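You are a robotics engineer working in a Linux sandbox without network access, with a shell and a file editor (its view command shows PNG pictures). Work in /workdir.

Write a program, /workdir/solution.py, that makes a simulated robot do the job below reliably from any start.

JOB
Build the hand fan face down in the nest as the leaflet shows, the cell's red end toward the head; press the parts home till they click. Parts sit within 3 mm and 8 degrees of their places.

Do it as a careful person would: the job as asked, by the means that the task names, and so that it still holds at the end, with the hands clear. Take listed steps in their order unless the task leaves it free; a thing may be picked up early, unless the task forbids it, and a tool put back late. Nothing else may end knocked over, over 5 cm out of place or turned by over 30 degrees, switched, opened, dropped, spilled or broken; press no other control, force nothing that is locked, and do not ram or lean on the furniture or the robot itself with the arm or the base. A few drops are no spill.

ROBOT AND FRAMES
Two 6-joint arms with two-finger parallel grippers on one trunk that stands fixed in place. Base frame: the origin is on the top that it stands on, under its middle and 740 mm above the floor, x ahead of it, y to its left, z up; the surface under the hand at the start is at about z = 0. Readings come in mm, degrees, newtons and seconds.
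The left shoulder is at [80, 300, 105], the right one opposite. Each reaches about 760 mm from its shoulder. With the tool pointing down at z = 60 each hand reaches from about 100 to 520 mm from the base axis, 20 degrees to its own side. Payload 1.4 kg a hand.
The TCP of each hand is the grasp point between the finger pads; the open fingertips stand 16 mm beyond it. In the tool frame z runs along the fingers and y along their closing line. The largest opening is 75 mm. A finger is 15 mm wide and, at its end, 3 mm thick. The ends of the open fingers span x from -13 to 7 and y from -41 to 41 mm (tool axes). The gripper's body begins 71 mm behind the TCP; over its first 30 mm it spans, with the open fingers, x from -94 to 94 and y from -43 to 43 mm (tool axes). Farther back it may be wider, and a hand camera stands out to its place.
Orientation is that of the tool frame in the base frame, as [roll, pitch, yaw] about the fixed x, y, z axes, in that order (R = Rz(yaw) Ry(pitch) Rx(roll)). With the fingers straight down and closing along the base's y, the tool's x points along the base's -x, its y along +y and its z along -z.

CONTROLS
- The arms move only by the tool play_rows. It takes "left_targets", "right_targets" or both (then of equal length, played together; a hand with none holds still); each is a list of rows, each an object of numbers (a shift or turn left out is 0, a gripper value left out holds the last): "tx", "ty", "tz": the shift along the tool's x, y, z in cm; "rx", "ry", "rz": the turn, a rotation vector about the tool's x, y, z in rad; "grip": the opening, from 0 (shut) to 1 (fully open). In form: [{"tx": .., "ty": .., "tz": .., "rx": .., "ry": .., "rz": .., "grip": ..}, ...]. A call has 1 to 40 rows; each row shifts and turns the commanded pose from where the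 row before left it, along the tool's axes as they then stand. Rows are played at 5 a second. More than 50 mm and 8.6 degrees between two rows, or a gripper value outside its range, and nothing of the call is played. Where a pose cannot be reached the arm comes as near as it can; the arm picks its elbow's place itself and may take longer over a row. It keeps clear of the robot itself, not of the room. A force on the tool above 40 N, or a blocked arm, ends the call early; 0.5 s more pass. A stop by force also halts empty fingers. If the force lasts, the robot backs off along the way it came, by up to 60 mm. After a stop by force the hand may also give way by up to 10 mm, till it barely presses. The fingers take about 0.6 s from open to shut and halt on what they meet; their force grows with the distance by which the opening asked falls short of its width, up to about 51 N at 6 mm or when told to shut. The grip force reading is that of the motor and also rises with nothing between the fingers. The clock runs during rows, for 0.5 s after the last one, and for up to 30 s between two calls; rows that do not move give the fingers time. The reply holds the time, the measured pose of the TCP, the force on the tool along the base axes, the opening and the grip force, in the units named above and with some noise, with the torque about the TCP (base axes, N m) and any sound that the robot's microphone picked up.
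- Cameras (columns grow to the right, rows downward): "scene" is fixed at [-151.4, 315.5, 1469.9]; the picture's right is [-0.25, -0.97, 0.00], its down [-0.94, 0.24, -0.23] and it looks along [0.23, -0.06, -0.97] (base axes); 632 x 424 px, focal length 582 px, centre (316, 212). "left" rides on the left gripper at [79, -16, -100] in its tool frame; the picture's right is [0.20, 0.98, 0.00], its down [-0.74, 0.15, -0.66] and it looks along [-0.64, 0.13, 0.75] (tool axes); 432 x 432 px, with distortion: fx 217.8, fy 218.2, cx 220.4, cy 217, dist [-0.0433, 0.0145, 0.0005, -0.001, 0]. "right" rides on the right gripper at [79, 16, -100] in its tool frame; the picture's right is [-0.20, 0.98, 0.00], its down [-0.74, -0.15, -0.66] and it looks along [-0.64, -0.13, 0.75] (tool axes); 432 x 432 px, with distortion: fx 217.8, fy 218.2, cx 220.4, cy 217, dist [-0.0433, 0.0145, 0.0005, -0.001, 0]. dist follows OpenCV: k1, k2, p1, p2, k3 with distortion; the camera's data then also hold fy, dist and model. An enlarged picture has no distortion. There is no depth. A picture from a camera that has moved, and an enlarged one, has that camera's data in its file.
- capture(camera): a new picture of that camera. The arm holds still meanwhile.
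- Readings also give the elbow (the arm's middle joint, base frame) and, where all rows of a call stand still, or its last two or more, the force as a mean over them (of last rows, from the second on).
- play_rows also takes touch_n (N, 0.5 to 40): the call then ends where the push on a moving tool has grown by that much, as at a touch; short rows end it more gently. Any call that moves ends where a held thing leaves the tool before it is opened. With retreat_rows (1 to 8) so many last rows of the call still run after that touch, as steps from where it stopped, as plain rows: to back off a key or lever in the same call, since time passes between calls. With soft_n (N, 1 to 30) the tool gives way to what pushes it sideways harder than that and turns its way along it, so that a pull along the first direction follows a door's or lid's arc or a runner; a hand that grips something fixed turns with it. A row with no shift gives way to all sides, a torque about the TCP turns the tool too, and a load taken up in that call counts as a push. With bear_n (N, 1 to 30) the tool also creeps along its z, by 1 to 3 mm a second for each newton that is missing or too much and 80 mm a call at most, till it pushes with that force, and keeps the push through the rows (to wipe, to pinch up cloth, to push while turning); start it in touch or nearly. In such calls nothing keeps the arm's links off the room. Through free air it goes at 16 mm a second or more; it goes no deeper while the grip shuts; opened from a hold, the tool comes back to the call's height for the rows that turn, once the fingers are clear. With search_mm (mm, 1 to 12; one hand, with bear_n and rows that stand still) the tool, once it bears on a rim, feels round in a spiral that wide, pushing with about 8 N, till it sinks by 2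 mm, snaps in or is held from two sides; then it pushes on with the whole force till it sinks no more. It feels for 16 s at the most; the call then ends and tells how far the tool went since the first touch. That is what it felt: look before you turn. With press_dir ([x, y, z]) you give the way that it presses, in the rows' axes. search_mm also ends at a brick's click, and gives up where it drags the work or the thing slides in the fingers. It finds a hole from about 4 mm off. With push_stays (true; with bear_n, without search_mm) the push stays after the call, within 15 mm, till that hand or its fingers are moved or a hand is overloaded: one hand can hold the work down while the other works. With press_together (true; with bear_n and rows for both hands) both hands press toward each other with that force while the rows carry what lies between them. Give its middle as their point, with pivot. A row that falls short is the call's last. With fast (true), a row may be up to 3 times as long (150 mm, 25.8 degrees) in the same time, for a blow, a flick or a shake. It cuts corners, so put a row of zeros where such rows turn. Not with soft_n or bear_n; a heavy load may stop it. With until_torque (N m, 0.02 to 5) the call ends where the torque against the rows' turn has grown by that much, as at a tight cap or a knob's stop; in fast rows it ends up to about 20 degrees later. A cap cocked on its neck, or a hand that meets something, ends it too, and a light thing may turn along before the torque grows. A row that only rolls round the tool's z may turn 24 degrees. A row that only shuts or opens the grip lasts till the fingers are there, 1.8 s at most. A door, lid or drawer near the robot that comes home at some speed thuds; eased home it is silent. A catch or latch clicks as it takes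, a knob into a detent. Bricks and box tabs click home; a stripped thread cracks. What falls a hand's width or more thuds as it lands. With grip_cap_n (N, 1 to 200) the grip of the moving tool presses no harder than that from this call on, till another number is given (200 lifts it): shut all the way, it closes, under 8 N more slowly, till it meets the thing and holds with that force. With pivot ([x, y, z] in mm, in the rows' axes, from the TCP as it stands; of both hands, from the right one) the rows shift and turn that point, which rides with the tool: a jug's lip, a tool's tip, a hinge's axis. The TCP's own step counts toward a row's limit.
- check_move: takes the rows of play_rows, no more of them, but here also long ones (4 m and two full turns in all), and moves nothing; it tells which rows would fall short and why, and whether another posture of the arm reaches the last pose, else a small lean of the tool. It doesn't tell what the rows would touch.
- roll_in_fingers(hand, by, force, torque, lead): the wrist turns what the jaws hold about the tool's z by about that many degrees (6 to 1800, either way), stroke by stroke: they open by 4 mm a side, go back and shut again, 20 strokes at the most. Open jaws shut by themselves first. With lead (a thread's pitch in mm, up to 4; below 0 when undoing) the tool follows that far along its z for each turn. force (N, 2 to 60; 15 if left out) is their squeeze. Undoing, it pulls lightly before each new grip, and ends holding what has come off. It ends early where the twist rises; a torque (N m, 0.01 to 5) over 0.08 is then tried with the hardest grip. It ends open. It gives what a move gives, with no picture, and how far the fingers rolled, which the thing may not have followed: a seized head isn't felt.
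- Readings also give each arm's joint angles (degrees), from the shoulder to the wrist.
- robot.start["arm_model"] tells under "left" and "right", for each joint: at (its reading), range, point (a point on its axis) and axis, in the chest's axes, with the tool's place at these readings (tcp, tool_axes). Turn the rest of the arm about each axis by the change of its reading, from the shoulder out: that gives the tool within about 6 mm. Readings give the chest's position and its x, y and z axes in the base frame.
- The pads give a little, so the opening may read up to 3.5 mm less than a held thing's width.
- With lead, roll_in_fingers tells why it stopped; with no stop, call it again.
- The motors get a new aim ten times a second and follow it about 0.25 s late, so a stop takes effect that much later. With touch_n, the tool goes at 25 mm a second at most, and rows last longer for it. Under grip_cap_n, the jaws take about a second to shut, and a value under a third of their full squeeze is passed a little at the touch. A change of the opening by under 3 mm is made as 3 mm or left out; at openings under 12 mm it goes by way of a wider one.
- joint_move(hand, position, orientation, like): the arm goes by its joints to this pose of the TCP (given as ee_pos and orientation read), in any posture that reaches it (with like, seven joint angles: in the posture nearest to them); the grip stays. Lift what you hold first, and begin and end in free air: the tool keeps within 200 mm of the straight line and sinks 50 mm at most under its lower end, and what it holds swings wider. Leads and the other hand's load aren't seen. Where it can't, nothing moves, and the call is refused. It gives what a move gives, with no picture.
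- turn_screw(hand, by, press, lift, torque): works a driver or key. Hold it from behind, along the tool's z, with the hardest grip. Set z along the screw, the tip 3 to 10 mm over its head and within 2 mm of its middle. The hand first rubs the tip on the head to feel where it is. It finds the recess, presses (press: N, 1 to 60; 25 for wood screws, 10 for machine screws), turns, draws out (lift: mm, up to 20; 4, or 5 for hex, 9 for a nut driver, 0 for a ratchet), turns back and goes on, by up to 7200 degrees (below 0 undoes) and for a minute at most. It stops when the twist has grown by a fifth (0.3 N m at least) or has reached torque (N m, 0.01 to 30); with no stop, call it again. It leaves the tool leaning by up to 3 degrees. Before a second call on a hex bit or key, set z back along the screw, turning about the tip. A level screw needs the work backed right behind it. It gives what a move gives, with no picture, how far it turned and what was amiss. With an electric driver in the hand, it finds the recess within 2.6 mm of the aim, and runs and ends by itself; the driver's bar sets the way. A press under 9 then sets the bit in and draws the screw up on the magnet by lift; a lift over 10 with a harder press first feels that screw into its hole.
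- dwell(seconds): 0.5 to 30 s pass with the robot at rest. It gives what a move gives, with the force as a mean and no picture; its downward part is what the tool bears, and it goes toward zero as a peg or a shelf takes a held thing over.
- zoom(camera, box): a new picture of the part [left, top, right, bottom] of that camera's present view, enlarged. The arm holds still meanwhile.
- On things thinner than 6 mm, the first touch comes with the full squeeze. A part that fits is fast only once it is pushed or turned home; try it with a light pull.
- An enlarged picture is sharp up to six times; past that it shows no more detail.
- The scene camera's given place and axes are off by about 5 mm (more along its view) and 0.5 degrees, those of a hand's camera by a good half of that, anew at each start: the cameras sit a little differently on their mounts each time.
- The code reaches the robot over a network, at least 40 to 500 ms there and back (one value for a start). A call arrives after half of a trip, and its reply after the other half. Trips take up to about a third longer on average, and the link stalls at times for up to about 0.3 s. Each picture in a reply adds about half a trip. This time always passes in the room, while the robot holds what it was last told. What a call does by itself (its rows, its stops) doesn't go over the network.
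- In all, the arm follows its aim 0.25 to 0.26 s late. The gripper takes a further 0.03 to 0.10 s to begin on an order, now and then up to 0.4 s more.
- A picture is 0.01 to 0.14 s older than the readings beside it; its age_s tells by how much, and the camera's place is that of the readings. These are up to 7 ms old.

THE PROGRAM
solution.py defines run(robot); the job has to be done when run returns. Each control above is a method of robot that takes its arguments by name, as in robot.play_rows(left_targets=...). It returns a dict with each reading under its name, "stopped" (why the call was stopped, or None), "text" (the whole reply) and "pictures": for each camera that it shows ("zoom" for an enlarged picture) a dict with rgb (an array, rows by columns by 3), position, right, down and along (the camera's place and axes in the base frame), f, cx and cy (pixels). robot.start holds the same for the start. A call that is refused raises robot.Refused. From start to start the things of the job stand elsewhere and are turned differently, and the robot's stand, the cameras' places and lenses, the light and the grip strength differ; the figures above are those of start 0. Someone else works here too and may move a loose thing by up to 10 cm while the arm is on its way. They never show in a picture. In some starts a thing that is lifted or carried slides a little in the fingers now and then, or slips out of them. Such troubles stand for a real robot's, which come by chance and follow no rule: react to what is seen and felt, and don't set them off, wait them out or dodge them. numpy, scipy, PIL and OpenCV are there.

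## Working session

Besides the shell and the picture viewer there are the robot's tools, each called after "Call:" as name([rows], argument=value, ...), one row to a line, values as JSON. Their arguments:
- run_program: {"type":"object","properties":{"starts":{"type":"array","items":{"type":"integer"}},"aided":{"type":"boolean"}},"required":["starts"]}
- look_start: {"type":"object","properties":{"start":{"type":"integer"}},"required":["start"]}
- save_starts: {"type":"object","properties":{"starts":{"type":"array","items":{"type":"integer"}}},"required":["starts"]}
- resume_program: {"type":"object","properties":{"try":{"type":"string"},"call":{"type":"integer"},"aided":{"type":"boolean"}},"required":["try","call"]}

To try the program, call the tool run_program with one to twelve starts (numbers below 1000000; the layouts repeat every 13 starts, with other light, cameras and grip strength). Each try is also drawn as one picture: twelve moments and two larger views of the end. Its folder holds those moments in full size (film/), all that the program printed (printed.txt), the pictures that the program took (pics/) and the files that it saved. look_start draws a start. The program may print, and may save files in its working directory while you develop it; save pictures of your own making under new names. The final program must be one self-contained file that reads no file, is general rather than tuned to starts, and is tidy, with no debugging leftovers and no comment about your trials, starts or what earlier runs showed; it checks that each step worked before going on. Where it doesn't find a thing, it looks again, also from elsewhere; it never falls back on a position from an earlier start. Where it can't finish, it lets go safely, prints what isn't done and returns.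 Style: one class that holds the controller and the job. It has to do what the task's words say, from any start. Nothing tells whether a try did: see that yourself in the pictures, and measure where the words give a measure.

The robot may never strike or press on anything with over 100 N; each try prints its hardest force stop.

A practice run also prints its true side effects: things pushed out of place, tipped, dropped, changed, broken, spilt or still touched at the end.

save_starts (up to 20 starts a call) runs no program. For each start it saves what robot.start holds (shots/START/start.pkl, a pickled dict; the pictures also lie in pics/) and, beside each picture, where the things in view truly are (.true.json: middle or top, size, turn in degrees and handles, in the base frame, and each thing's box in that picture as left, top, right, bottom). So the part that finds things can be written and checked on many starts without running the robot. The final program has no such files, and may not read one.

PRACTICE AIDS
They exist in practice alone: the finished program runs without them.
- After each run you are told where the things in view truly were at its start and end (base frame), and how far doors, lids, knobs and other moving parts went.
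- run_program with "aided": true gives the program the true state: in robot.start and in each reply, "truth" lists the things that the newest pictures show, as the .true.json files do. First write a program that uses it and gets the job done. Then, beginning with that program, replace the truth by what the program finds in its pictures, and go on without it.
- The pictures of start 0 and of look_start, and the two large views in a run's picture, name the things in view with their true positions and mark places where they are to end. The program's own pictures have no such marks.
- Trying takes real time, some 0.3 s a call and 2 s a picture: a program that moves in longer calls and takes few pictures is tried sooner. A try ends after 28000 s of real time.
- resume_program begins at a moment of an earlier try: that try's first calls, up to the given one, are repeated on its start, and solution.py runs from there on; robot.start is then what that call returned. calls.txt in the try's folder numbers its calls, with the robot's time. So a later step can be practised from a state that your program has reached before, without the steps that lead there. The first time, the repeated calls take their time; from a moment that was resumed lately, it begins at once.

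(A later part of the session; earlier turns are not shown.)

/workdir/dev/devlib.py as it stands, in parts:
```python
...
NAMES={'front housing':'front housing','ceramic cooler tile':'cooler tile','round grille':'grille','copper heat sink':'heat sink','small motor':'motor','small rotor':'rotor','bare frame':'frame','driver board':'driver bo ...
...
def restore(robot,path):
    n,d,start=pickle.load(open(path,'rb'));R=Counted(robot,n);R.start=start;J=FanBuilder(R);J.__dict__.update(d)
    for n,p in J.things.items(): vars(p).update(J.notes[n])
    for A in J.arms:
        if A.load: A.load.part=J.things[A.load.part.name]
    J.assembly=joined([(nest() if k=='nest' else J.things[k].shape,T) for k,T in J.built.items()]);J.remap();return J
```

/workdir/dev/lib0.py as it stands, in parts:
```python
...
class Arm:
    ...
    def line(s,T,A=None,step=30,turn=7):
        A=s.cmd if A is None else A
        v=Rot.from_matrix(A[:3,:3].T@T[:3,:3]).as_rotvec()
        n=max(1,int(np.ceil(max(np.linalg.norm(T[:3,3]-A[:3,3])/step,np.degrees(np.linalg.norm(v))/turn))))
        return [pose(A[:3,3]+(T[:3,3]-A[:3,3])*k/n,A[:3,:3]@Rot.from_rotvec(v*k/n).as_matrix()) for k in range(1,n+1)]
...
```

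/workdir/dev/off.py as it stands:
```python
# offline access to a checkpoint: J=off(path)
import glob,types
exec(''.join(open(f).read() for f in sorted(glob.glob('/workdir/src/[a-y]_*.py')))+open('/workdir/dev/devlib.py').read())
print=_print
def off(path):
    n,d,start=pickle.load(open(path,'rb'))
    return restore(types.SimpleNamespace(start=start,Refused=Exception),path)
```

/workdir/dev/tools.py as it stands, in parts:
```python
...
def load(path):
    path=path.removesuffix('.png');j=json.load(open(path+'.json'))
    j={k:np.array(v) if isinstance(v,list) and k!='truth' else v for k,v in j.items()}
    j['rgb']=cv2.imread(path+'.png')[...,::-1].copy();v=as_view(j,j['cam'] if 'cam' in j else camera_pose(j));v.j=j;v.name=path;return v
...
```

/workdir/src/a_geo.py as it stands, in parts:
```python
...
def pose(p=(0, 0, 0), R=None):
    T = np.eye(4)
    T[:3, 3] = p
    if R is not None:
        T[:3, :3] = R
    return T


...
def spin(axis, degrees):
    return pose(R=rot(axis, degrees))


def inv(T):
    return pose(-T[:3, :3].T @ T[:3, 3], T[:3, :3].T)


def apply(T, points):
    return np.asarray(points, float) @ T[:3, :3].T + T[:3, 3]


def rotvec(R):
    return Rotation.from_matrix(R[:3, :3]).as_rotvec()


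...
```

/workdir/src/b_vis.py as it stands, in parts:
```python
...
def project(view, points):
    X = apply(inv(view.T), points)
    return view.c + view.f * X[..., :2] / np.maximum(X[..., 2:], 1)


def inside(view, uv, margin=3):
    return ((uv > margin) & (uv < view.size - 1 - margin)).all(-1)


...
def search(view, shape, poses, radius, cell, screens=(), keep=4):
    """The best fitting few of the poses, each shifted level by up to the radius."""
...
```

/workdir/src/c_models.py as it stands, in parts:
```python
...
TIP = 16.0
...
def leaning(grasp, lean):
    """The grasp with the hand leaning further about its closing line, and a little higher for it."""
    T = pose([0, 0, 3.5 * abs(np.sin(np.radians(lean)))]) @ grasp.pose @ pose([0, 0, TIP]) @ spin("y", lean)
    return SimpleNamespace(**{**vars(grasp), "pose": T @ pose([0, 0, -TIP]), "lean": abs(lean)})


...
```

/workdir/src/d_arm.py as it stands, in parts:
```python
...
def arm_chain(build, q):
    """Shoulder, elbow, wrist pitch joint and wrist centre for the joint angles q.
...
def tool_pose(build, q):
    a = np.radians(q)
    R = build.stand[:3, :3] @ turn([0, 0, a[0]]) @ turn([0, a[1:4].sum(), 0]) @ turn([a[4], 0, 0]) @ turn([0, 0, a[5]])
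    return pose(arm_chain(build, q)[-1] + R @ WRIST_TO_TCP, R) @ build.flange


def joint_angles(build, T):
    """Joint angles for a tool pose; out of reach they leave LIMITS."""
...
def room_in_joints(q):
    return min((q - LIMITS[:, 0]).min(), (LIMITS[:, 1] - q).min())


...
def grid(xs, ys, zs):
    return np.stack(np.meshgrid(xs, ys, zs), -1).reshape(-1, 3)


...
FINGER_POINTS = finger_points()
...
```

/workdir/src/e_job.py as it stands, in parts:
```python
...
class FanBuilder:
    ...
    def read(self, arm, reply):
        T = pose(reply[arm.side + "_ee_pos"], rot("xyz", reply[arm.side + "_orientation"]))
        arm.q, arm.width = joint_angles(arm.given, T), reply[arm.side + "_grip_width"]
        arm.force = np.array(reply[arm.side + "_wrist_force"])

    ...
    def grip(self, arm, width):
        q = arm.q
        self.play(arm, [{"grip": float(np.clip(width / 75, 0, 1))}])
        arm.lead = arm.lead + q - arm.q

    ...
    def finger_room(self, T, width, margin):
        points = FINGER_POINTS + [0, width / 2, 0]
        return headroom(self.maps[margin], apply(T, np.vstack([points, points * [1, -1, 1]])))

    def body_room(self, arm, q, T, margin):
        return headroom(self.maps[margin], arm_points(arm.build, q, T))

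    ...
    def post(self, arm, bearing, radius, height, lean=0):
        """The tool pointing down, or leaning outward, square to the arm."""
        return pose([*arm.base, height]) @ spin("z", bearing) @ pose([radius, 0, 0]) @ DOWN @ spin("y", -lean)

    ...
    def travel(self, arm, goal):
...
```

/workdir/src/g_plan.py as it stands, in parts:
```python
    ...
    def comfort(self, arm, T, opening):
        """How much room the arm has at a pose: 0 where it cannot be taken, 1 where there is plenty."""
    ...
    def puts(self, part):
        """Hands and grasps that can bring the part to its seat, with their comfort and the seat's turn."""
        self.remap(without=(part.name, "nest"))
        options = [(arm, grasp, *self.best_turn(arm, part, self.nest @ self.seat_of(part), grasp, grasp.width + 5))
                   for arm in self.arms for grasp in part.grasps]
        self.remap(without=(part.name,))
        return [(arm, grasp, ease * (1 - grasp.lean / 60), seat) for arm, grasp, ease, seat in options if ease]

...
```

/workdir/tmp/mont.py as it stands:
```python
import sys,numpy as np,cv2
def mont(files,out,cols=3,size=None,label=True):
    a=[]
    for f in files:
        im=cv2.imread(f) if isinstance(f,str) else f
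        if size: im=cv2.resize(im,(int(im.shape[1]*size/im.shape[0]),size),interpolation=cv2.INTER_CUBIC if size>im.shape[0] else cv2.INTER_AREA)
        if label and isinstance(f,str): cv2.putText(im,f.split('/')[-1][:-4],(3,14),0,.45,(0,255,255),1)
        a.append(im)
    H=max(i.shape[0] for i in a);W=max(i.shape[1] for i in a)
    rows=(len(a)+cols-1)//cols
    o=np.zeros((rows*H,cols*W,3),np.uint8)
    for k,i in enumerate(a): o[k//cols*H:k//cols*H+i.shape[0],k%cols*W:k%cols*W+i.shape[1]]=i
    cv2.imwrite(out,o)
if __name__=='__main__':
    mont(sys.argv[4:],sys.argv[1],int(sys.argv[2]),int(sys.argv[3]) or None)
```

```bash
cd /workdir; grep -v settle runs/023_start8/log.txt; ls runs/023_start8/ov
```

```text
plan driver board left direct 0.95 0
  sight [ 0.5   0.08  0.65 -0.14 -0.04 -0.13] -0.13 0.59
  grip 10.6 11.6 off [-0.07  0.03 -0.24] [-0.47  0.32  0.04]
  in hand [ 0.54  0.02  0.03  0.   -1.48  0.65] [0.45 0.54 0.43]
== checkpoint 342 holding driver board t 250
  in hand [ 0.01  0.01  0.01 -0.    0.09 -0.05] [0.62 0.62 0.62]
  nest [-0.13 -0.33  0.14 -0.01 -0.11  0.16] [0.52 0.53]
  start [0.46 0.7  8.41]
  dipped [-0.61 -0.13  4.2 ]
  slid [0.18 0.49 2.09]
  bear 4 [-0.03  0.52  0.88] [ 2.7 -0.5 10.5]
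  #352  heard: snap
  bear 10 [-0.27  0.9  -0.53] [ 1.3 -0.7 14.1]
  bear 18 [-0.38  0.9  -1.23] [ 1.1  0.1 22.6]
  bear 26 [-0.98 -0.91 -3.36] [ 0.3  0.1 27.9]
  relaxed [0.82 0.28 0.18] 10.6
  nest [ 1.41 -0.14  0.6  -0.   -0.01  0.03] [0.43 0.54]
  placed [-0.01 -0.18 -0.19  2.5  -1.5   0.37] [0.55 0.44 0.42]
== checkpoint 358 built driver board t 286
0344_hover_driver_board.jpg
0358_placed_driver_board.jpg
```

View /workdir/tmp/m.jpg

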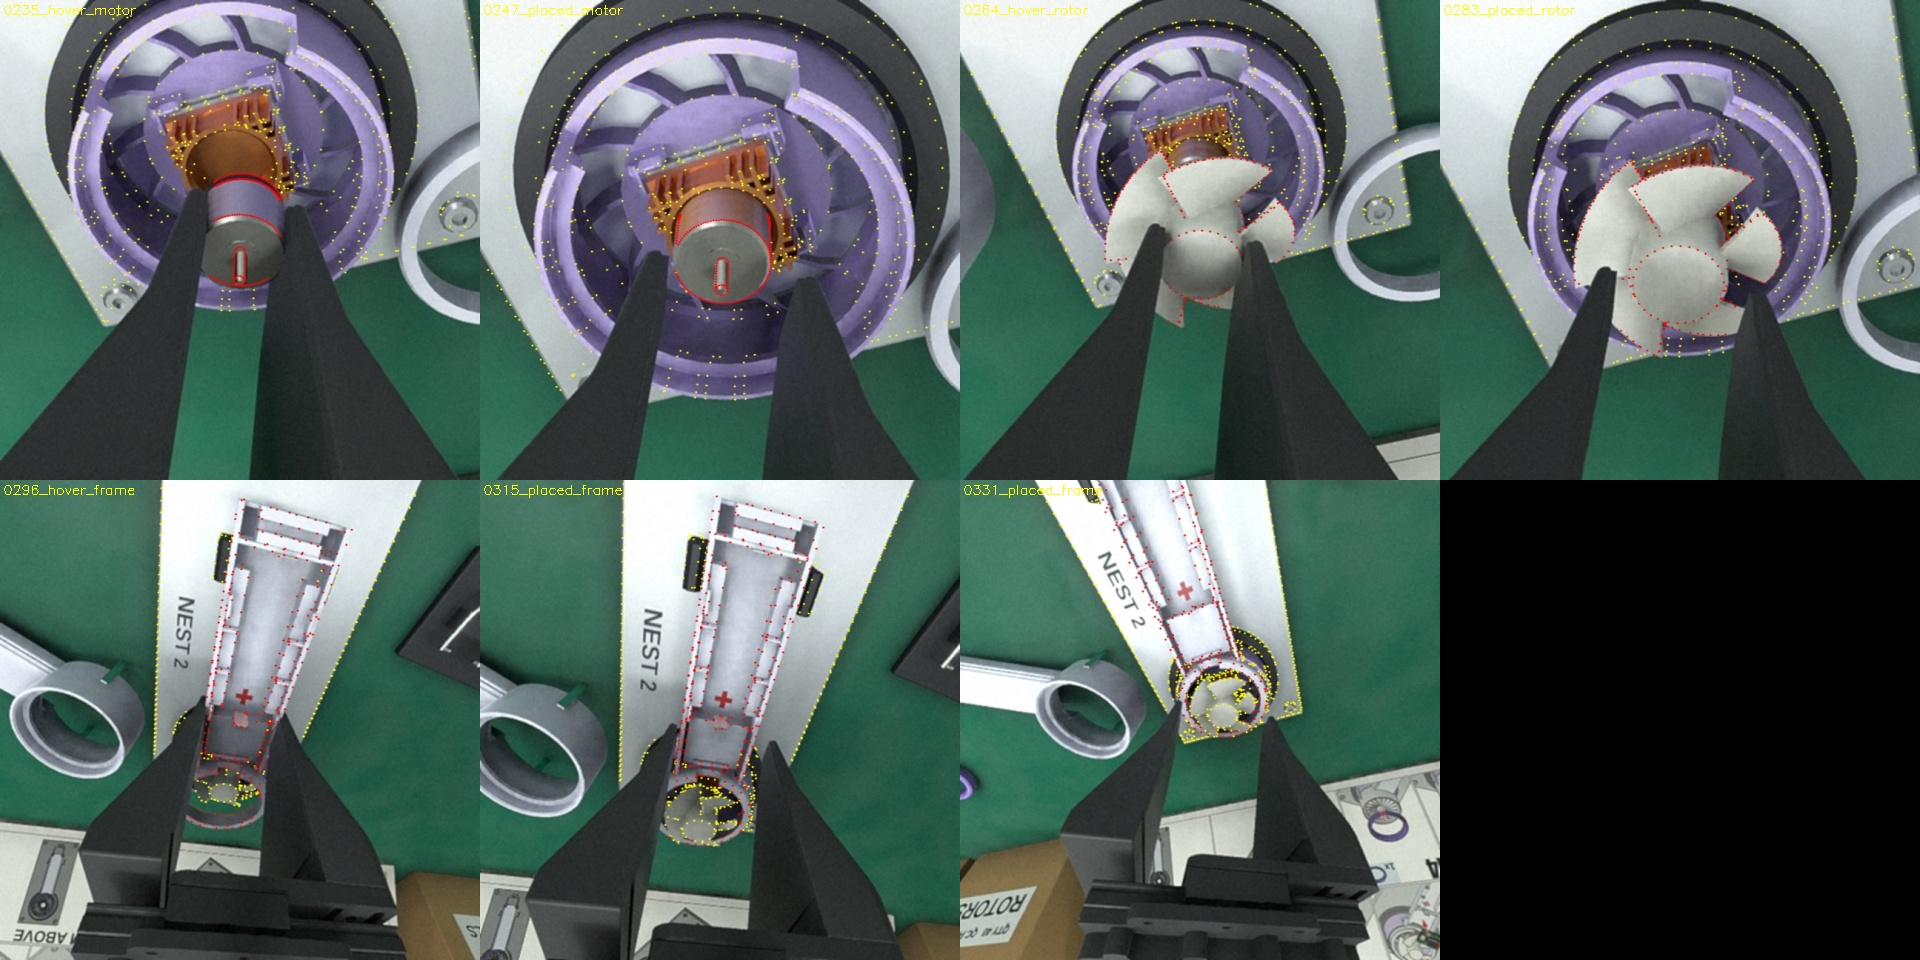

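```bash
cd /workdir; cat > tmp/t.py <<'E'
exec(open('/workdir/dev/off.py').read())
J=off('runs/023_start8/cp_0358_built_driver_board.pk')
p=J.things['cell'];puts=J.puts(p);print(len(puts))
A=J.arms[0];print(A.base,J.places['cell'])
for g0 in p.grasps:
  for L in (0,15,-15,28,-28):
    g=leaning(g0,L);T=J.places['cell']@g.pose;q=joint_angles(A.build,T)
    print(L,q,'joint %.1f'%room_in_joints(q),'body %.1f'%J.body_room(A,q,T,6),'fing %.1f'%J.finger_room(T,g.opening,1),'c %.2f'%J.comfort(A,T,g.opening))
import json
for s in range(13):
    j=json.load(open(f'shots/{s}/pics/000_scene.true.json'))
    print(s,[(NAMES[t['name']],t['centre'][:2],round(min(np.hypot(t['centre'][0]-60,t['centre'][1]-y) for y in(300,-300)))) for t in j['things'] if t['name'] in NAMES and min(np.hypot(t['centre'][0]-60,t['centre'][1]-y) for y in(300,-300))<150], len([t for t in j['things'] if t['name'] in NAMES]))
E
python3 tmp/t.py; ls shots/0 shots/0/pics
```

```text
1
[ 59.7 299.9] [[  0.18   0.98  -0.01 135.95]
 [ -0.98   0.18  -0.   367.96]
 [  0.     0.01   1.     2.21]
 [  0.     0.     0.     1.  ]]
0 [ 31.8  -26.31 147.69  59.06  -0.14  21.32] joint 27.3 body -62.1 fing 8.6 c 0.00
15 [ 26.73  -8.11 140.42  62.58  -4.25  15.73] joint 25.4 body -43.7 fing 8.0 c 0.00
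-15 [ 41.87 -45.3  153.74  59.1    7.54  30.54] joint 21.3 body -90.6 fing 7.9 c 0.00
28 [ 24.22   6.67 133.9   67.21  -6.49  12.19] joint 20.8 body -24.7 fing 7.4 c 0.00
-28 [ 60.48 -59.22 157.66  63.06  20.76  46.53] joint 17.3 body -119.3 fing -95.9 c 0.00
0 [  59.86  -50.15  155.77   74.8    -0.18 -130.62] joint -12.6 body -86.0 fing -111.7 c 0.00
15 [100.76 -56.28 160.47  76.11  14.58 -89.69] joint 11.9 body -112.1 fing -132.8 c 0.00
-15 [  39.86  -32.4   149.5    76.51   -7.32 -151.49] joint -33.5 body -70.5 fing -88.4 c 0.00
28 [134.01 -41.98 163.69  74.57  22.58 -53.21] joint 11.3 body -137.6 fing -148.0 c 0.00
-28 [  31.74  -16.32  143.37   79.77   -9.76 -161.06] joint -43.1 body -55.5 fing -48.8 c 0.00
0 [] 13
1 [('rotor', [121.0, 194.0], 122)] 13
2 [('wire loop', [194.0, 295.0], 134)] 14
3 [] 13
4 [] 14
5 [] 14
6 [] 12
7 [] 12
8 [] 12
9 [] 13
10 [('rotor', [138.0, 228.0], 106)] 13
11 [('motor', [120.0, 234.0], 89), ('driver board', [187.0, 377.0], 149), ('wire loop', [188.0, 327.0], 131), ('pallet', [187.0, 377.0], 149)] 13
12 [('motor', [89.0, 179.0], 124), ('rotor', [164.0, 248.0], 116), ('wire loop', [206.0, 328.0], 149)] 13
shots/0:
pics
start.pkl

shots/0/pics:
000_left.json
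000_left.png
000_left.true.json
000_right.json
000_right.png
000_right.true.json
000_scene.json
000_scene.png
000_scene.true.json
```

```bash
cd /workdir; ls runs/023_start8/film; python3 tmp/mont.py tmp/m.jpg 2 800 runs/023_start8/film/* 2>/dev/null; python3 -c "
import cv2
im=cv2.imread('runs/022_start8/film.png');print(im.shape)"; grep -h "would meet\|out of reach" -r runs/*/printed.txt runs/*/log.txt | cut -c1-300| sort | uniq -c | sort -rn | head
```

```text
00_288s.png
01_306s.png
02_323s.png
03_342s.png
04_361s.png
05_380s.png
06_380s.png
07_401s.png
08_422s.png
09_445s.png
10_469s.png
11_493s.png
(1000, 1280, 3)
      1 STOP None ["left hand out of reach, approached as far as the arm can: row 9 (row 9: the arm would meet the robot's body; short by 1.0 mm and 6.0 degrees)"]
      1 STOP None ["left hand out of reach, approached as far as the arm can: row 7 (row 7: the arm would meet the robot's body; short by 2.0 mm and 8.0 degrees)"]
```

View /workdir/runs/022_start8/film.png

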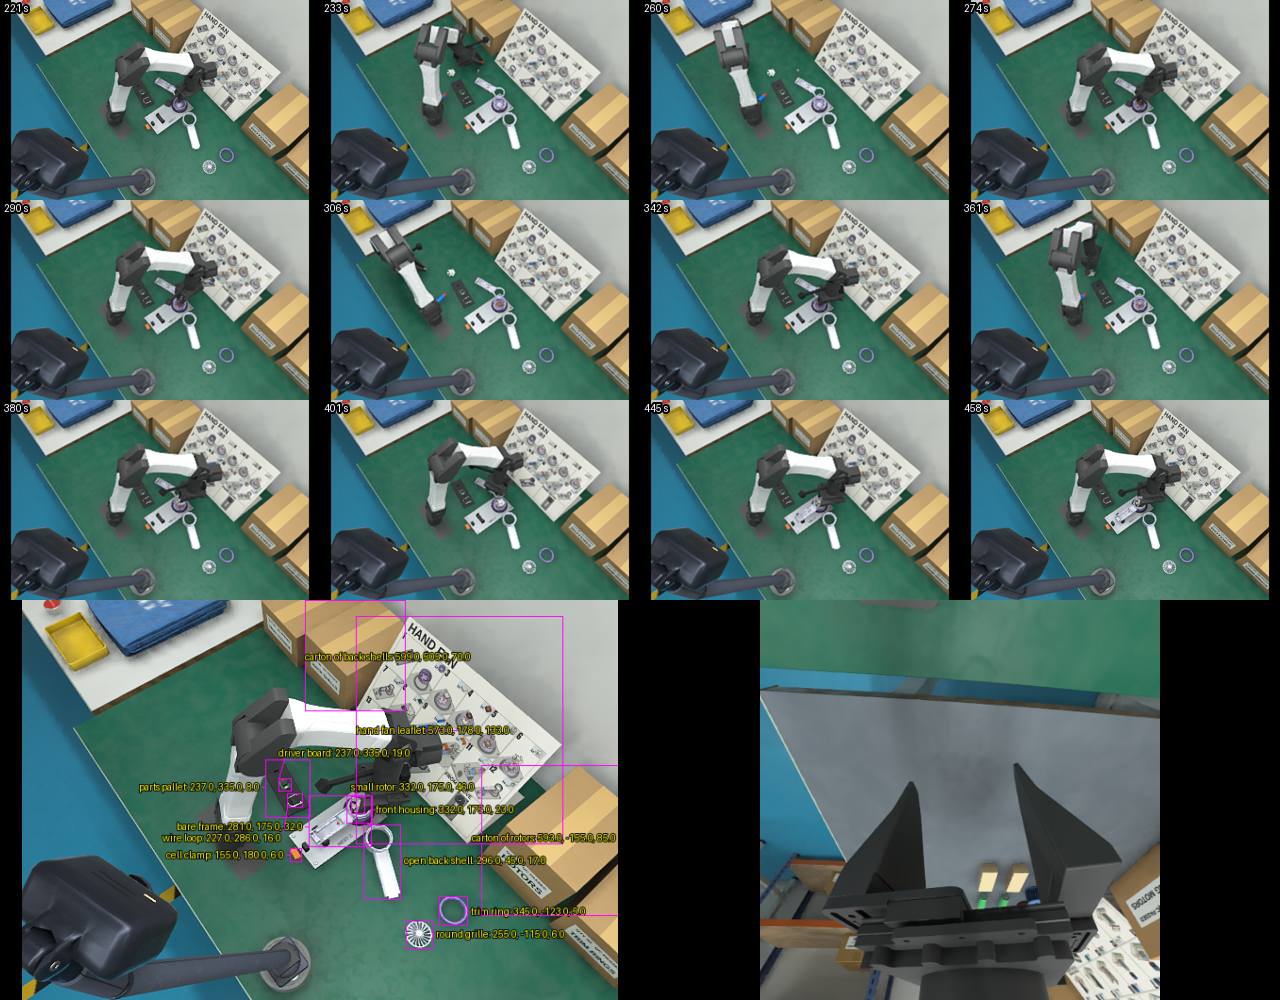

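```bash
cd /workdir; cat > tmp/body.py <<'X'
def run(robot):
    J=restore(robot,'/workdir/runs/023_start8/cp_0358_built_driver_board.pk')
    A=J.arms[0]
    J.grip(A,27)
    J.travel(A,J.post(A,70,230,90))
    rng=np.random.default_rng(1);out=[]
    T0=tool_pose(A.given,A.q+A.lead)
    while len(out)<900:
        r,z,yaw,ly,lx=rng.uniform((60,18,-120,-38,-20),(210,130,120,38,20))
        if rng.random()<.6: z=rng.uniform(18,50)
        if rng.random()<.5: lx=0
        T=J.post(A,70,r,z)@spin('z',yaw)@pose([0,0,TIP])@spin('yx',[ly,lx])@pose([0,0,-TIP])
        q=joint_angles(A.given,T)
        if room_in_joints(q)<1: continue
        mid=T.copy();mid[:3,3]=J.post(A,70,260,90)[:3,3]
        if room_in_joints(joint_angles(A.given,mid))<1: continue
        P=[T0,mid,T]
        rows=[dict(zip(("tx","ty","tz","rx","ry","rz"),np.r_[D[:3,3]/10,rotvec(D)].tolist())) for a,b in zip(P,P[1:]) for D in [inv(a)@b]]
        try: t=robot.check_move(left_targets=rows)['text']
        except robot.Refused as e: t='REF '+str(e)
        out.append((q,T,t))
    pickle.dump(out,open('checks.pk','wb'))
X
./mk tmp/body.py
```

```text
built
```

Call:
resume_program(try="023_start8", call=358)

```text
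start 8: the program ran to its end; ended at 633 s after 902 calls; force stops 0; side effects: none; picture: runs/024_start8/film.png
truly, at the start (base frame, mm): front housing middle [97.0, 91.0, 13.0], turned -4.0 degrees; ceramic cooler tile middle [245.0, 384.0, 16.0], turned -100.0 degrees; round grille middle [255.0, -115.0, 6.0], turned 69.0 degrees; copper heat sink middle [421.0, 420.0, 5.0], turned -37.0 degrees; small motor middle [368.0, 389.0, 8.0], turned -45.0 degrees; bare frame middle [357.0, 277.0, 9.0], turned -161.0 degrees; driver board middle [237.0, 335.0, 19.0], turned -100.0 degrees; cell clamp middle [155.0, 180.0, 6.0], turned 83.0 degrees; wire loop middle [227.0, 286.0, 16.0], turned -100.0 degrees; open back shell middle [296.0, 45.0, 17.0], turned -25.0 degrees; trim ring middle [345.0, -123.0, 5.0], turned -17.0 degrees; parts pallet middle [237.0, 335.0, 8.0], turned -100.0 degrees; hand fan leaflet middle [573.0, 178.0, 133.0], turned -90.0 degrees; carton of trim rings middle [599.0, -345.0, 55.0], turned -88.0 degrees; carton of rotors middle [593.0, -155.0, 85.0], turned -89.0 degrees; carton of back shells middle [599.0, 505.0, 70.0], turned -91.0 degrees
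truly, at the end (base frame, mm): front housing middle [333.0, 175.0, 23.0], turned -87.0 degrees; ceramic cooler tile middle [333.0, 175.0, 18.0], turned -87.0 degrees; round grille middle [255.0, -115.0, 6.0], turned 69.0 degrees; copper heat sink middle [333.0, 175.0, 24.0], turned -86.0 degrees; small motor middle [333.0, 175.0, 34.0], turned -43.0 degrees; small rotor middle [333.0, 175.0, 46.0], turned -152.0 degrees; bare frame middle [282.0, 175.0, 32.0], turned -90.0 degrees; driver board middle [292.0, 175.0, 37.0], turned -89.0 degrees; banded cell middle [137.0, 369.0, 9.0], turned -79.0 degrees; cell clamp middle [155.0, 180.0, 6.0], turned 83.0 degrees; wire loop middle [227.0, 286.0, 16.0], turned -100.0 degrees; open back shell middle [296.0, 45.0, 17.0], turned -25.0 degrees; trim ring middle [345.0, -123.0, 5.0], turned -17.0 degrees; parts pallet middle [237.0, 335.0, 8.0], turned -100.0 degrees
```

```bash
cd /workdir; python3 - <<'E'
import pickle,re,collections
o=pickle.load(open('runs/024_start8/checks.pk','rb'))
c=collections.Counter(re.sub(r'-?\d+\.?\d*','N',t)[:330] for q,T,t in o)
for k,v in c.most_common(12): print(v,k,'\n')
E
```

```text
532 every row is in reach 

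273 left hand would fall short: row N (row N: the arm would meet the robot's body; short by N mm and N degrees; no clear posture reaches the last pose from here) 

94 left hand would fall short: row N (row N: the arm would meet the robot's body; short by N mm and N degrees; no clear posture reaches the last pose from here; it does with the tool turned by [N, N, N] degrees about the base axes) 

1 left hand would fall short: row N (row N: the arm would meet the robot's body; short by N mm and N degrees; another posture of the arm reaches the last pose) 
```

```bash
cd /workdir; cat > tmp/t.py <<'E'
exec(open('/workdir/dev/off.py').read())
J=off('runs/023_start8/cp_0358_built_driver_board.pk');A=J.arms[0]
o=pickle.load(open('runs/024_start8/checks.pk','rb'))
ok=np.array(['every' in t for q,T,t in o])
def seg(P,a,b):
    d=b-a;s=np.clip((P-a)@d/(d@d),0,1);return np.linalg.norm(P-a-s[...,None]*d,axis=-1)
def feats(x):
    r0,h,r1,cx,cz,cr,by,bx,r2=x
    out=[]
    body=grid(np.linspace(-94,bx,8),np.linspace(-by,by,9),[-60,-78,-95])
    cam=np.array([[cx,-16,cz]])
    fp=FINGER_POINTS[::5]+[0,13.5,0];fp=np.vstack([fp,fp*[1,-1,1]])
    loc=np.vstack([body,fp,cam,[[-44,0,-125],[-44,0,-166]]]);rad=np.r_[np.zeros(len(body)+len(fp)),cr,r2,r2]
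    P=np.einsum('nij,kj->nki',Ts[:,:3,:3],loc)+Ts[:,None,:3,3]
    rr=np.linalg.norm(P[...,:2]-A.base,axis=-1)-r0;zz=P[...,2]-h
    d0=np.where((rr>0)&(zz>0),np.hypot(rr,zz),np.maximum(rr,zz))-rad
    d=Es-Ss;s=np.clip(np.einsum('nki,ni->nk',P-Ss[:,None],d)/(d*d).sum(1)[:,None],0,1)
    d1=np.linalg.norm(P-Ss[:,None]-s[...,None]*d[:,None],axis=-1)-r1-rad
    return np.minimum(d0.min(1),d1.min(1)),d0,d1
Ts=np.array([T for q,T,t in o]);C=np.array([arm_chain(A.given,q) for q,T,t in o]);Ss,Es=C[:,0],C[:,1]
from scipy.optimize import minimize
def loss(x):
    d=feats(x)[0];return np.logaddexp(0,-np.where(ok,1,-1)*d/2).sum()+(((x-x0)/15)**2).sum()
x0=np.array([45,120,35,79,-100,30,45,8,35.])
r=minimize(loss,x0,method='Powell',options=dict(xtol=.02,ftol=.003));print(r.x,r.fun)
d,d0,d1=feats(r.x);print('wrong',((d>0)!=ok).sum(),'bad max',np.sort(d[~ok])[-12:],'good min',np.sort(d[ok])[:12])
print('by arm',((d1.min(1)<d0.min(1))&(np.abs(d)<8)).sum(),'by base',((d1.min(1)>d0.min(1))&(np.abs(d)<8)).sum())
for i in np.argsort(-np.where(ok,-99,d))[:12]: print(o[i][0],round(d[i],1),d0[i].argmin(),round(d0[i].min()),d1[i].argmin(),round(d1[i].min()),re.search('short by [^;]*',o[i][2]).group(0))
E
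time python3 tmp/t.py
```

```text
[  98.05   62.74   43.8    80.7  -124.95   20.01   46.05    6.03   35.  ] 118.82657722772869
wrong 34 bad max [ 1.11  1.73  1.79  2.02  2.16  2.59  2.93  2.99  4.44  4.71 10.67 11.89] good min [-19.32  -7.72  -5.74  -4.01  -3.61  -3.37  -3.28  -3.03  -2.84  -2.52  -2.33  -1.62]
by arm 58 by base 87
[115.58   3.98 137.57  70.92  19.1  -60.54] 11.9 299 12 207 43 short by 6.0 mm and 0.0 degrees
[ 20.89 -49.53 135.5   84.06 -35.33 -43.89] 10.7 349 42 472 11 short by 88.0 mm and 0.0 degrees
[ 90.79 -20.53 146.64  61.14   1.56 -90.45] 4.7 325 5 202 31 short by 7.0 mm and 0.0 degrees
[122.94  -8.31 145.52  63.43  28.15 -45.33] 4.4 201 4 214 28 short by 4.0 mm and 0.0 degrees
[ 76.64 -17.99 136.59  54.51   9.21  12.42] 3.0 438 61 472 3 short by 3.0 mm and 0.0 degrees
[116.53  -9.11 144.89  62.52  21.09 -47.43] 2.9 318 3 214 26 short by 8.0 mm and 0.0 degrees
[ 99.7   -5.48 138.14  68.97   6.56 -57.28] 2.6 226 3 213 31 short by 3.0 mm and 0.0 degrees
[ 83.69 -45.2  157.75  48.86  -0.57 -99.51] 2.2 192 2 200 20 short by 3.0 mm and 0.0 degrees
[ 76.89 -32.11 149.21  59.65  18.25  79.73] 2.0 446 2 22 18 short by 5.0 mm and 0.0 degrees
[ 76.91 -19.95 134.85  70.74   1.23 -12.26] 1.8 232 2 472 10 short by 3.0 mm and 0.0 degrees
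[ 77.05 -36.63 128.69  86.13  -0.46 -14.1 ] 1.7 221 48 232 2 short by 5.0 mm and 0.0 degrees
[ 97.8  -59.28 134.24  85.91  18.66  36.05] 1.1 221 43 472 1 short by 111.0 mm and 0.0 degrees
real	1m12.344s
user	1m9.596s
sys	0m2.545s
```

```bash
cd /workdir; python3 - <<'E'
exec(open('dev/tools.py').read())
c=[]
for f in glob.glob('runs/019_start8/my/*wide.png')+glob.glob('runs/020_start8/my/*wide.png'):
    v=load(f)
    for b in ([60,300,0],[60,-300,0]):
        uv=project(v,np.array(b,float));X=apply(inv(v.T),b)
        if X[2]>50 and inside(v,uv,-60): c.append((np.abs(uv-216).max(),f))
c.sort();print(c[:6])
E
python3 tmp/mont.py tmp/m.jpg 2 900 runs/023_start8/film/00* runs/023_start8/film/01*  runs/023_start8/film/02* runs/023_start8/film/04*; ls runs/*/pics | head -40
```

```text
[(np.float64(156.0278653357797), 'runs/019_start8/my/0089_wide.png'), (np.float64(157.13843653814678), 'runs/020_start8/my/0209_wide.png'), (np.float64(160.17434670419877), 'runs/020_start8/my/0241_wide.png'), (np.float64(161.02777462335365), 'runs/020_start8/my/0274_wide.png'), (np.float64(161.44286242728066), 'runs/020_start8/my/0306_wide.png'), (np.float64(169.84782526832703), 'runs/019_start8/my/0048_wide.png')]
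runs/002_start1/pics:
000_left.json
000_left.png
000_right.json
000_right.png
000_scene.json
000_scene.png

runs/003_start3/pics:
000_left.json
000_left.png
000_right.json
000_right.png
000_scene.json
000_scene.png

runs/004_start3/pics:
000_left.json
000_left.png
000_right.json
000_right.png
000_scene.json
000_scene.png
003_scene.json
003_scene.png

runs/005_start3/pics:
000_left.json
000_left.png
000_right.json
000_right.png
000_scene.json
000_scene.png
003_scene.json
003_scene.png
004_zoom.json
004_zoom.png
005_zoom.json
005_zoom.png
006_zoom.json
```

View /workdir/tmp/m.jpg

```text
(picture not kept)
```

```bash
cd /workdir; cat > tmp/body.py <<'X'
def run(robot):
    J=restore(robot,'/workdir/runs/023_start8/cp_0358_built_driver_board.pk')
    A=J.arms[0]
    J.grip(A,27)
    J.travel(A,J.post(A,0,230,110))
    rng=np.random.default_rng(2);out=[]
    T0=tool_pose(A.given,A.q+A.lead)
    while len(out)<1200:
        b,r,z,yaw,ly,lx=rng.uniform((-85,60,18,-120,-38,-20),(85,170,130,120,38,20))
        if rng.random()<.7: z=rng.uniform(18,50)
        if rng.random()<.5: lx=0
        T=J.post(A,b,r,z)@spin('z',yaw)@pose([0,0,TIP])@spin('yx',[ly,lx])@pose([0,0,-TIP])
        q=joint_angles(A.given,T)
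        if room_in_joints(q)<1: continue
        mid=T.copy();mid[:3,3]=J.post(A,b,260,90)[:3,3]
        if room_in_joints(joint_angles(A.given,mid))<1: continue
        P=[T0,J.post(A,b/2,260,90),J.post(A,b,260,90),mid,T]
        rows=[dict(zip(("tx","ty","tz","rx","ry","rz"),np.r_[D[:3,3]/10,rotvec(D)].tolist())) for a,b in zip(P,P[1:]) for D in [inv(a)@b]]
        try: t=robot.check_move(left_targets=rows)['text']
        except robot.Refused as e: t='REF '+str(e)
        out.append((q,T,t))
    pickle.dump(out,open('checks.pk','wb'))
X
./mk tmp/body.py
```

```text
built
```

Call:
resume_program(try="023_start8", call=358)

```text
start 8: the program ran to its end; ended at 677 s after 1202 calls; force stops 0; side effects: none; picture: runs/025_start8/film.png
truly, at the start (base frame, mm): front housing middle [97.0, 91.0, 13.0], turned -4.0 degrees; ceramic cooler tile middle [245.0, 384.0, 16.0], turned -100.0 degrees; round grille middle [255.0, -115.0, 6.0], turned 69.0 degrees; copper heat sink middle [421.0, 420.0, 5.0], turned -37.0 degrees; small motor middle [368.0, 389.0, 8.0], turned -45.0 degrees; bare frame middle [357.0, 277.0, 9.0], turned -161.0 degrees; driver board middle [237.0, 335.0, 19.0], turned -100.0 degrees; cell clamp middle [155.0, 180.0, 6.0], turned 83.0 degrees; wire loop middle [227.0, 286.0, 16.0], turned -100.0 degrees; open back shell middle [296.0, 45.0, 17.0], turned -25.0 degrees; trim ring middle [345.0, -123.0, 5.0], turned -17.0 degrees; parts pallet middle [237.0, 335.0, 8.0], turned -100.0 degrees; hand fan leaflet middle [573.0, 178.0, 133.0], turned -90.0 degrees; carton of trim rings middle [599.0, -345.0, 55.0], turned -88.0 degrees; carton of rotors middle [593.0, -155.0, 85.0], turned -89.0 degrees; carton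 of back shells middle [599.0, 505.0, 70.0], turned -91.0 degrees
truly, at the end (base frame, mm): front housing middle [333.0, 175.0, 23.0], turned -87.0 degrees; ceramic cooler tile middle [333.0, 175.0, 18.0], turned -87.0 degrees; round grille middle [255.0, -115.0, 6.0], turned 69.0 degrees; copper heat sink middle [333.0, 175.0, 24.0], turned -86.0 degrees; small motor middle [333.0, 175.0, 34.0], turned -43.0 degrees; small rotor middle [333.0, 175.0, 46.0], turned -152.0 degrees; bare frame middle [282.0, 175.0, 32.0], turned -90.0 degrees; driver board middle [292.0, 175.0, 37.0], turned -89.0 degrees; banded cell middle [137.0, 369.0, 9.0], turned -79.0 degrees; cell clamp middle [155.0, 180.0, 6.0], turned 83.0 degrees; wire loop middle [227.0, 286.0, 16.0], turned -100.0 degrees; open back shell middle [296.0, 45.0, 17.0], turned -25.0 degrees; trim ring middle [345.0, -123.0, 5.0], turned -17.0 degrees; parts pallet middle [237.0, 335.0, 8.0], turned -100.0 degrees; hand fan leaflet middle [573.0, 178.0, 133.0], turned -90.0 degrees; carton of back shells middle [599.0, 505.0, 70.0], turned -91.0 degrees
```

```bash
cd /workdir; cat > tmp/t.py <<'E'
exec(open('/workdir/dev/off.py').read())
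J=off('runs/023_start8/cp_0358_built_driver_board.pk');A=J.arms[0]
o=pickle.load(open('runs/024_start8/checks.pk','rb'))+pickle.load(open('runs/025_start8/checks.pk','rb'))
import collections;print(collections.Counter(t[:36] for q,T,t in o))
ok=np.array(['every' in t for q,T,t in o])
Ts=np.float32([T for q,T,t in o]);C=np.float32([arm_chain(A.given,q) for q,T,t in o]);Ss,Es=C[:,0],C[:,1]
import matplotlib;matplotlib.use('Agg');import matplotlib.pyplot as plt
tip=Ts[:,:3,3]+16*Ts[:,:3,2]
f,a=plt.subplots(1,3,figsize=(18,7))
for k,(lo,hi) in enumerate(((0,18),(18,40),(40,200))):
    m=(tip[:,2]>lo)&(tip[:,2]<=hi)
    a[k].scatter(tip[m&ok,0]-60,tip[m&ok,1]-300,c='g',s=9);a[k].scatter(tip[m&~ok,0]-60,tip[m&~ok,1]-300,c='r',s=5);a[k].set_aspect('equal');a[k].grid()
plt.savefig('tmp/m.png',dpi=70,bbox_inches='tight')
E
python3 tmp/t.py
```

```text
Counter({'every row is in reach': 1093, 'left hand would fall short: row 4 (r': 628, 'left hand would fall short: row 2 (r': 368, 'left hand would fall short: row 3, 4': 10, 'left hand would fall short: row 3 (r': 1})Traceback (most recent call last):
  File "/workdir/tmp/t.py", line 7, in <module>
    import matplotlib;matplotlib.use('Agg');import matplotlib.pyplot as plt
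    ^^^^^^^^^^^^^^^^^
ModuleNotFoundError: No module named 'matplotlib'
```

```bash
cd /workdir; cat > tmp/t.py <<'E'
exec(open('/workdir/dev/off.py').read())
J=off('runs/023_start8/cp_0358_built_driver_board.pk');A=J.arms[0]
o=pickle.load(open('runs/024_start8/checks.pk','rb'))+pickle.load(open('runs/025_start8/checks.pk','rb'))
ok=np.array(['every' in t for q,T,t in o])
Ts=np.float32([T for q,T,t in o]);C=np.float32([arm_chain(A.given,q) for q,T,t in o]);Ss,Es=C[:,0],C[:,1]
tip=Ts[:,:3,3]+16*Ts[:,:3,2]
ims=[]
for k,(lo,hi) in enumerate(((0,14),(14,35),(35,200))):
    im=np.full((800,460,3),255,np.uint8)
    for g in range(-200,201,50): cv2.line(im,(0,400+2*g),(460,400+2*g),(220,220,220));cv2.line(im,(20+2*g,0),(20+2*g,800),(220,220,220))
    cv2.rectangle(im,(20-72,200),(20+72,600),(0,0,0))
    for p,g in zip(tip,ok):
        if lo<p[2]<=hi: cv2.circle(im,(int(20+2*(p[0]-60)),int(400-2*(p[1]-300))),3,(0,160,0) if g else (0,0,255),-1)
    ims.append(im)
cv2.imwrite('tmp/m.png',np.hstack(ims))
E
python3 tmp/t.py
```

```text
(no output)
```

View /workdir/tmp/m.png

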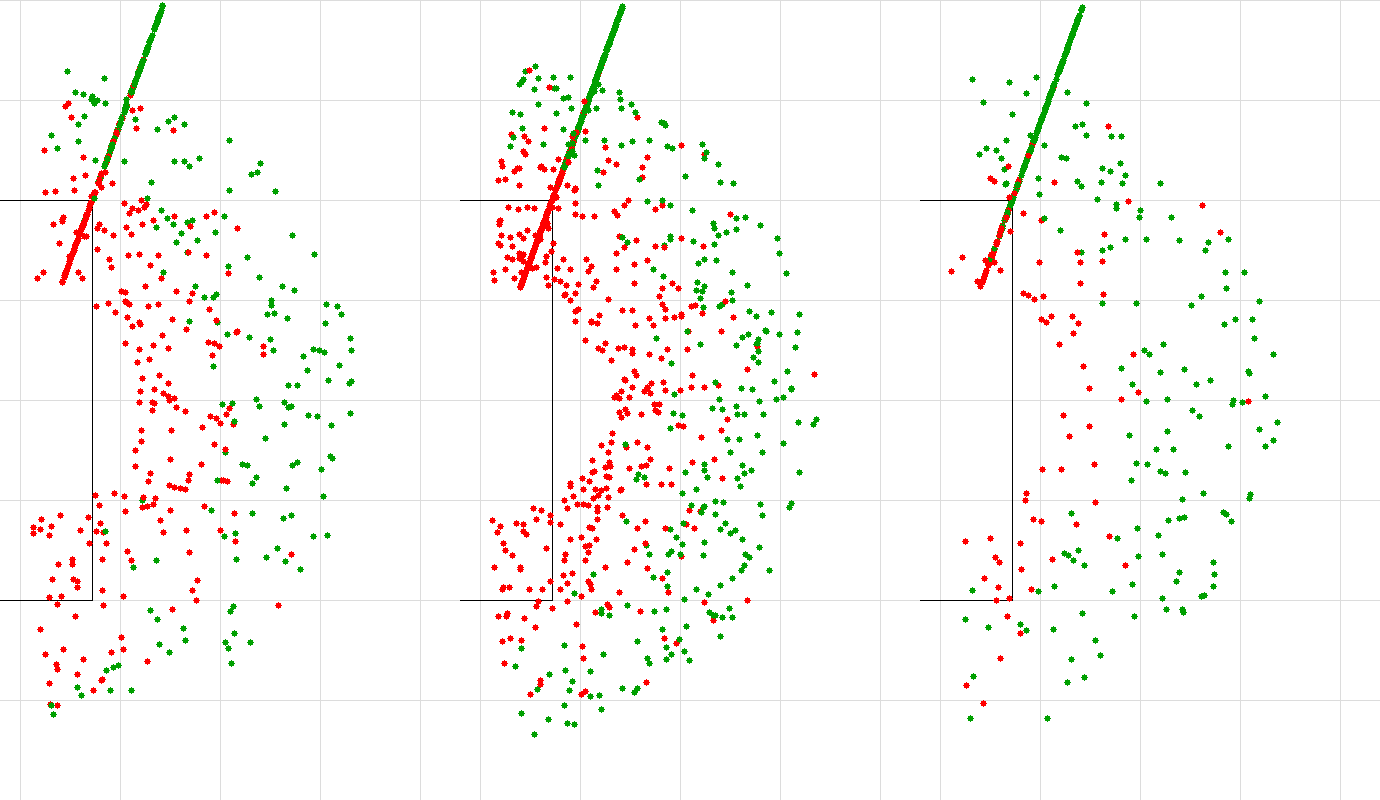

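```bash
cd /workdir; cat > tmp/t.py <<'E'
exec(open('/workdir/dev/off.py').read())
J=off('runs/023_start8/cp_0358_built_driver_board.pk');A=J.arms[0]
o=pickle.load(open('runs/024_start8/checks.pk','rb'))+pickle.load(open('runs/025_start8/checks.pk','rb'))
ok=np.array(['every' in t for q,T,t in o])
Ts=np.float32([T for q,T,t in o]);C=np.float32([arm_chain(A.given,q) for q,T,t in o]);Ss,Es=C[:,0],C[:,1]
base=np.float32(A.base)
fp=np.array([(x,s*(13.5+t),16-d) for d,t in((0,2.5),(14,5),(27,7.6),(50,17),(76,27)) for x in np.linspace(-6.3-.94*d,6.5,3) for s in(1,-1)])
def feats(x):
    hx,hy,h,rb,r1,cx,cz,cr,by,bx,r2,r3,h3,fb=x
    body=grid(np.linspace(-94,bx,4),np.linspace(-by,by,3),[-60,-95])
    loc=np.float32(np.vstack([body,fp,[[cx,-16,cz],[-44,0,-125],[-44,0,-166]]]));rad=np.float32(np.r_[np.zeros(len(body)),np.zeros(len(fp))+fb,cr,r2,r2])
    P=(Ts[:,:3,:3]@loc.T).transpose(0,2,1)+Ts[:,None,:3,3]
    e=np.stack([np.abs(P[...,0]-base[0])-hx,np.abs(P[...,1]-base[1])-hy,P[...,2]-h],-1)
    d0=np.linalg.norm(e.clip(0),axis=-1)+e.max(-1).clip(None,0)-rad-rb
    d=Es-Ss;s=np.clip(np.einsum('nki,ni->nk',P-Ss[:,None],d)/(d*d).sum(1)[:,None],0,1)
    d1=np.linalg.norm(P-Ss[:,None]-s[...,None]*d[:,None],axis=-1)-r1-rad
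    d2=np.hypot(np.linalg.norm(P[...,:2]-base,axis=-1),(P[...,2]-h3).clip(0))-r3-rad
    D=np.stack([d0,d1,d2]);return D.min((0,2)),D
from scipy.optimize import minimize
def loss(x):
    d=feats(x)[0].astype(float);return np.logaddexp(0,-np.where(ok,1,-1)*d/2).clip(None,4).sum()+(((x-x0)/15)**2).sum()
x0=np.array([36,100,50,15,43,80,-115,22,46,6,35.,50,70,0])
r=minimize(loss,x0,method='L-BFGS-B',options=dict(eps=.1,maxiter=60));print(r.x,r.fun)
d,D=feats(r.x);print('wrong',((d>0)!=ok).sum(),'bad max',np.sort(d[~ok])[-25:],'good min',np.sort(d[ok])[:25])
print(np.bincount(D.min(2).argmin(0)[np.abs(d)<8]))
for i in np.argsort(-np.where(ok,-99,d))[:10]: print(o[i][0],round(d[i],1),D[:,i].argmin(1),D[:,i].min(1),o[i][2][28:36],re.search('short by [^;]*',o[i][2]).group(0))
E
time python3 tmp/t.py
```

```text
[   8.26   83.89   46.47   26.01   46.66   77.54 -115.26   16.98   43.56   -6.25   34.96   50.27   69.99   -0.67] 159.0034149783785
wrong 67 bad max [ 0.95  1.03  1.22  1.25  1.3   1.42  1.42  1.81  2.35  2.63  2.79  3.06  3.17  3.18  3.46  3.72  3.97  4.26 16.85 17.51 20.37 21.02 21.5  39.44 50.6 ] good min [-5.83 -5.71 -5.2  -4.96 -4.85 -4.83 -4.66 -4.33 -4.11 -2.55 -2.43 -1.94 -1.84 -1.77 -1.76 -1.69 -1.6  -1.57 -1.44 -1.31 -1.14 -1.12 -0.74 -0.58 -0.56]
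[129 206]
[-121.01  -14.13  124.15   85.13  -17.19   47.49] 50.6 [25  6 25] [50.6  57.78 83.8 ] row 3, 4 short by 0.0 mm and 51.0 degrees
[-108.68   -2.22  121.88   80.72  -12.83   42.27] 39.4 [27 54 29] [39.44 68.2  87.47] row 3, 4 short by 0.0 mm and 27.0 degrees
[-116.35    0.59  136.11   61.25  -16.97   42.03] 21.5 [47 54 53] [21.5  54.83 75.44] row 3, 4 short by 0.0 mm and 42.0 degrees
[-108.74    1.21  137.25   61.19  -22.6    39.07] 21.0 [47 54 53] [21.02 49.25 72.7 ] row 4 (r short by 87.0 mm and 0.0 degrees
[-97.55 -11.97 137.6   60.25  -4.18  45.39] 20.4 [41 54 53] [20.37 49.24 71.5 ] row 3 (r short by 0.0 mm and 6.0 degrees
[-101.29    6.04  135.7    63.08  -20.43   37.03] 17.5 [47 54 53] [17.51 46.1  70.94] row 4 (r short by 47.0 mm and 0.0 degrees
[-101.94   -4.36  134.55   63.95  -10.54   35.98] 16.9 [41 54 47] [16.85 39.45 73.13] row 3, 4 short by 0.0 mm and 3.0 degrees
[ 76.64 -17.99 136.59  54.51   9.21  12.42] 4.3 [40 54 54] [57.54  4.26 44.48] row 2 (r short by 3.0 mm and 0.0 degrees
[ 86.13 -15.1  137.33  57.51  19.68  27.4 ] 4.0 [41 54 54] [45.21  3.97 40.54] row 4 (r short by 7.0 mm and 0.0 degrees
[ 20.89 -49.53 135.5   84.06 -35.33 -43.89] 3.7 [28 54 54] [43.39  3.72 46.31] row 2 (r short by 88.0 mm and 0.0 degrees
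real	0m24.279s
user	0m29.107s
sys	0m0.154s
```

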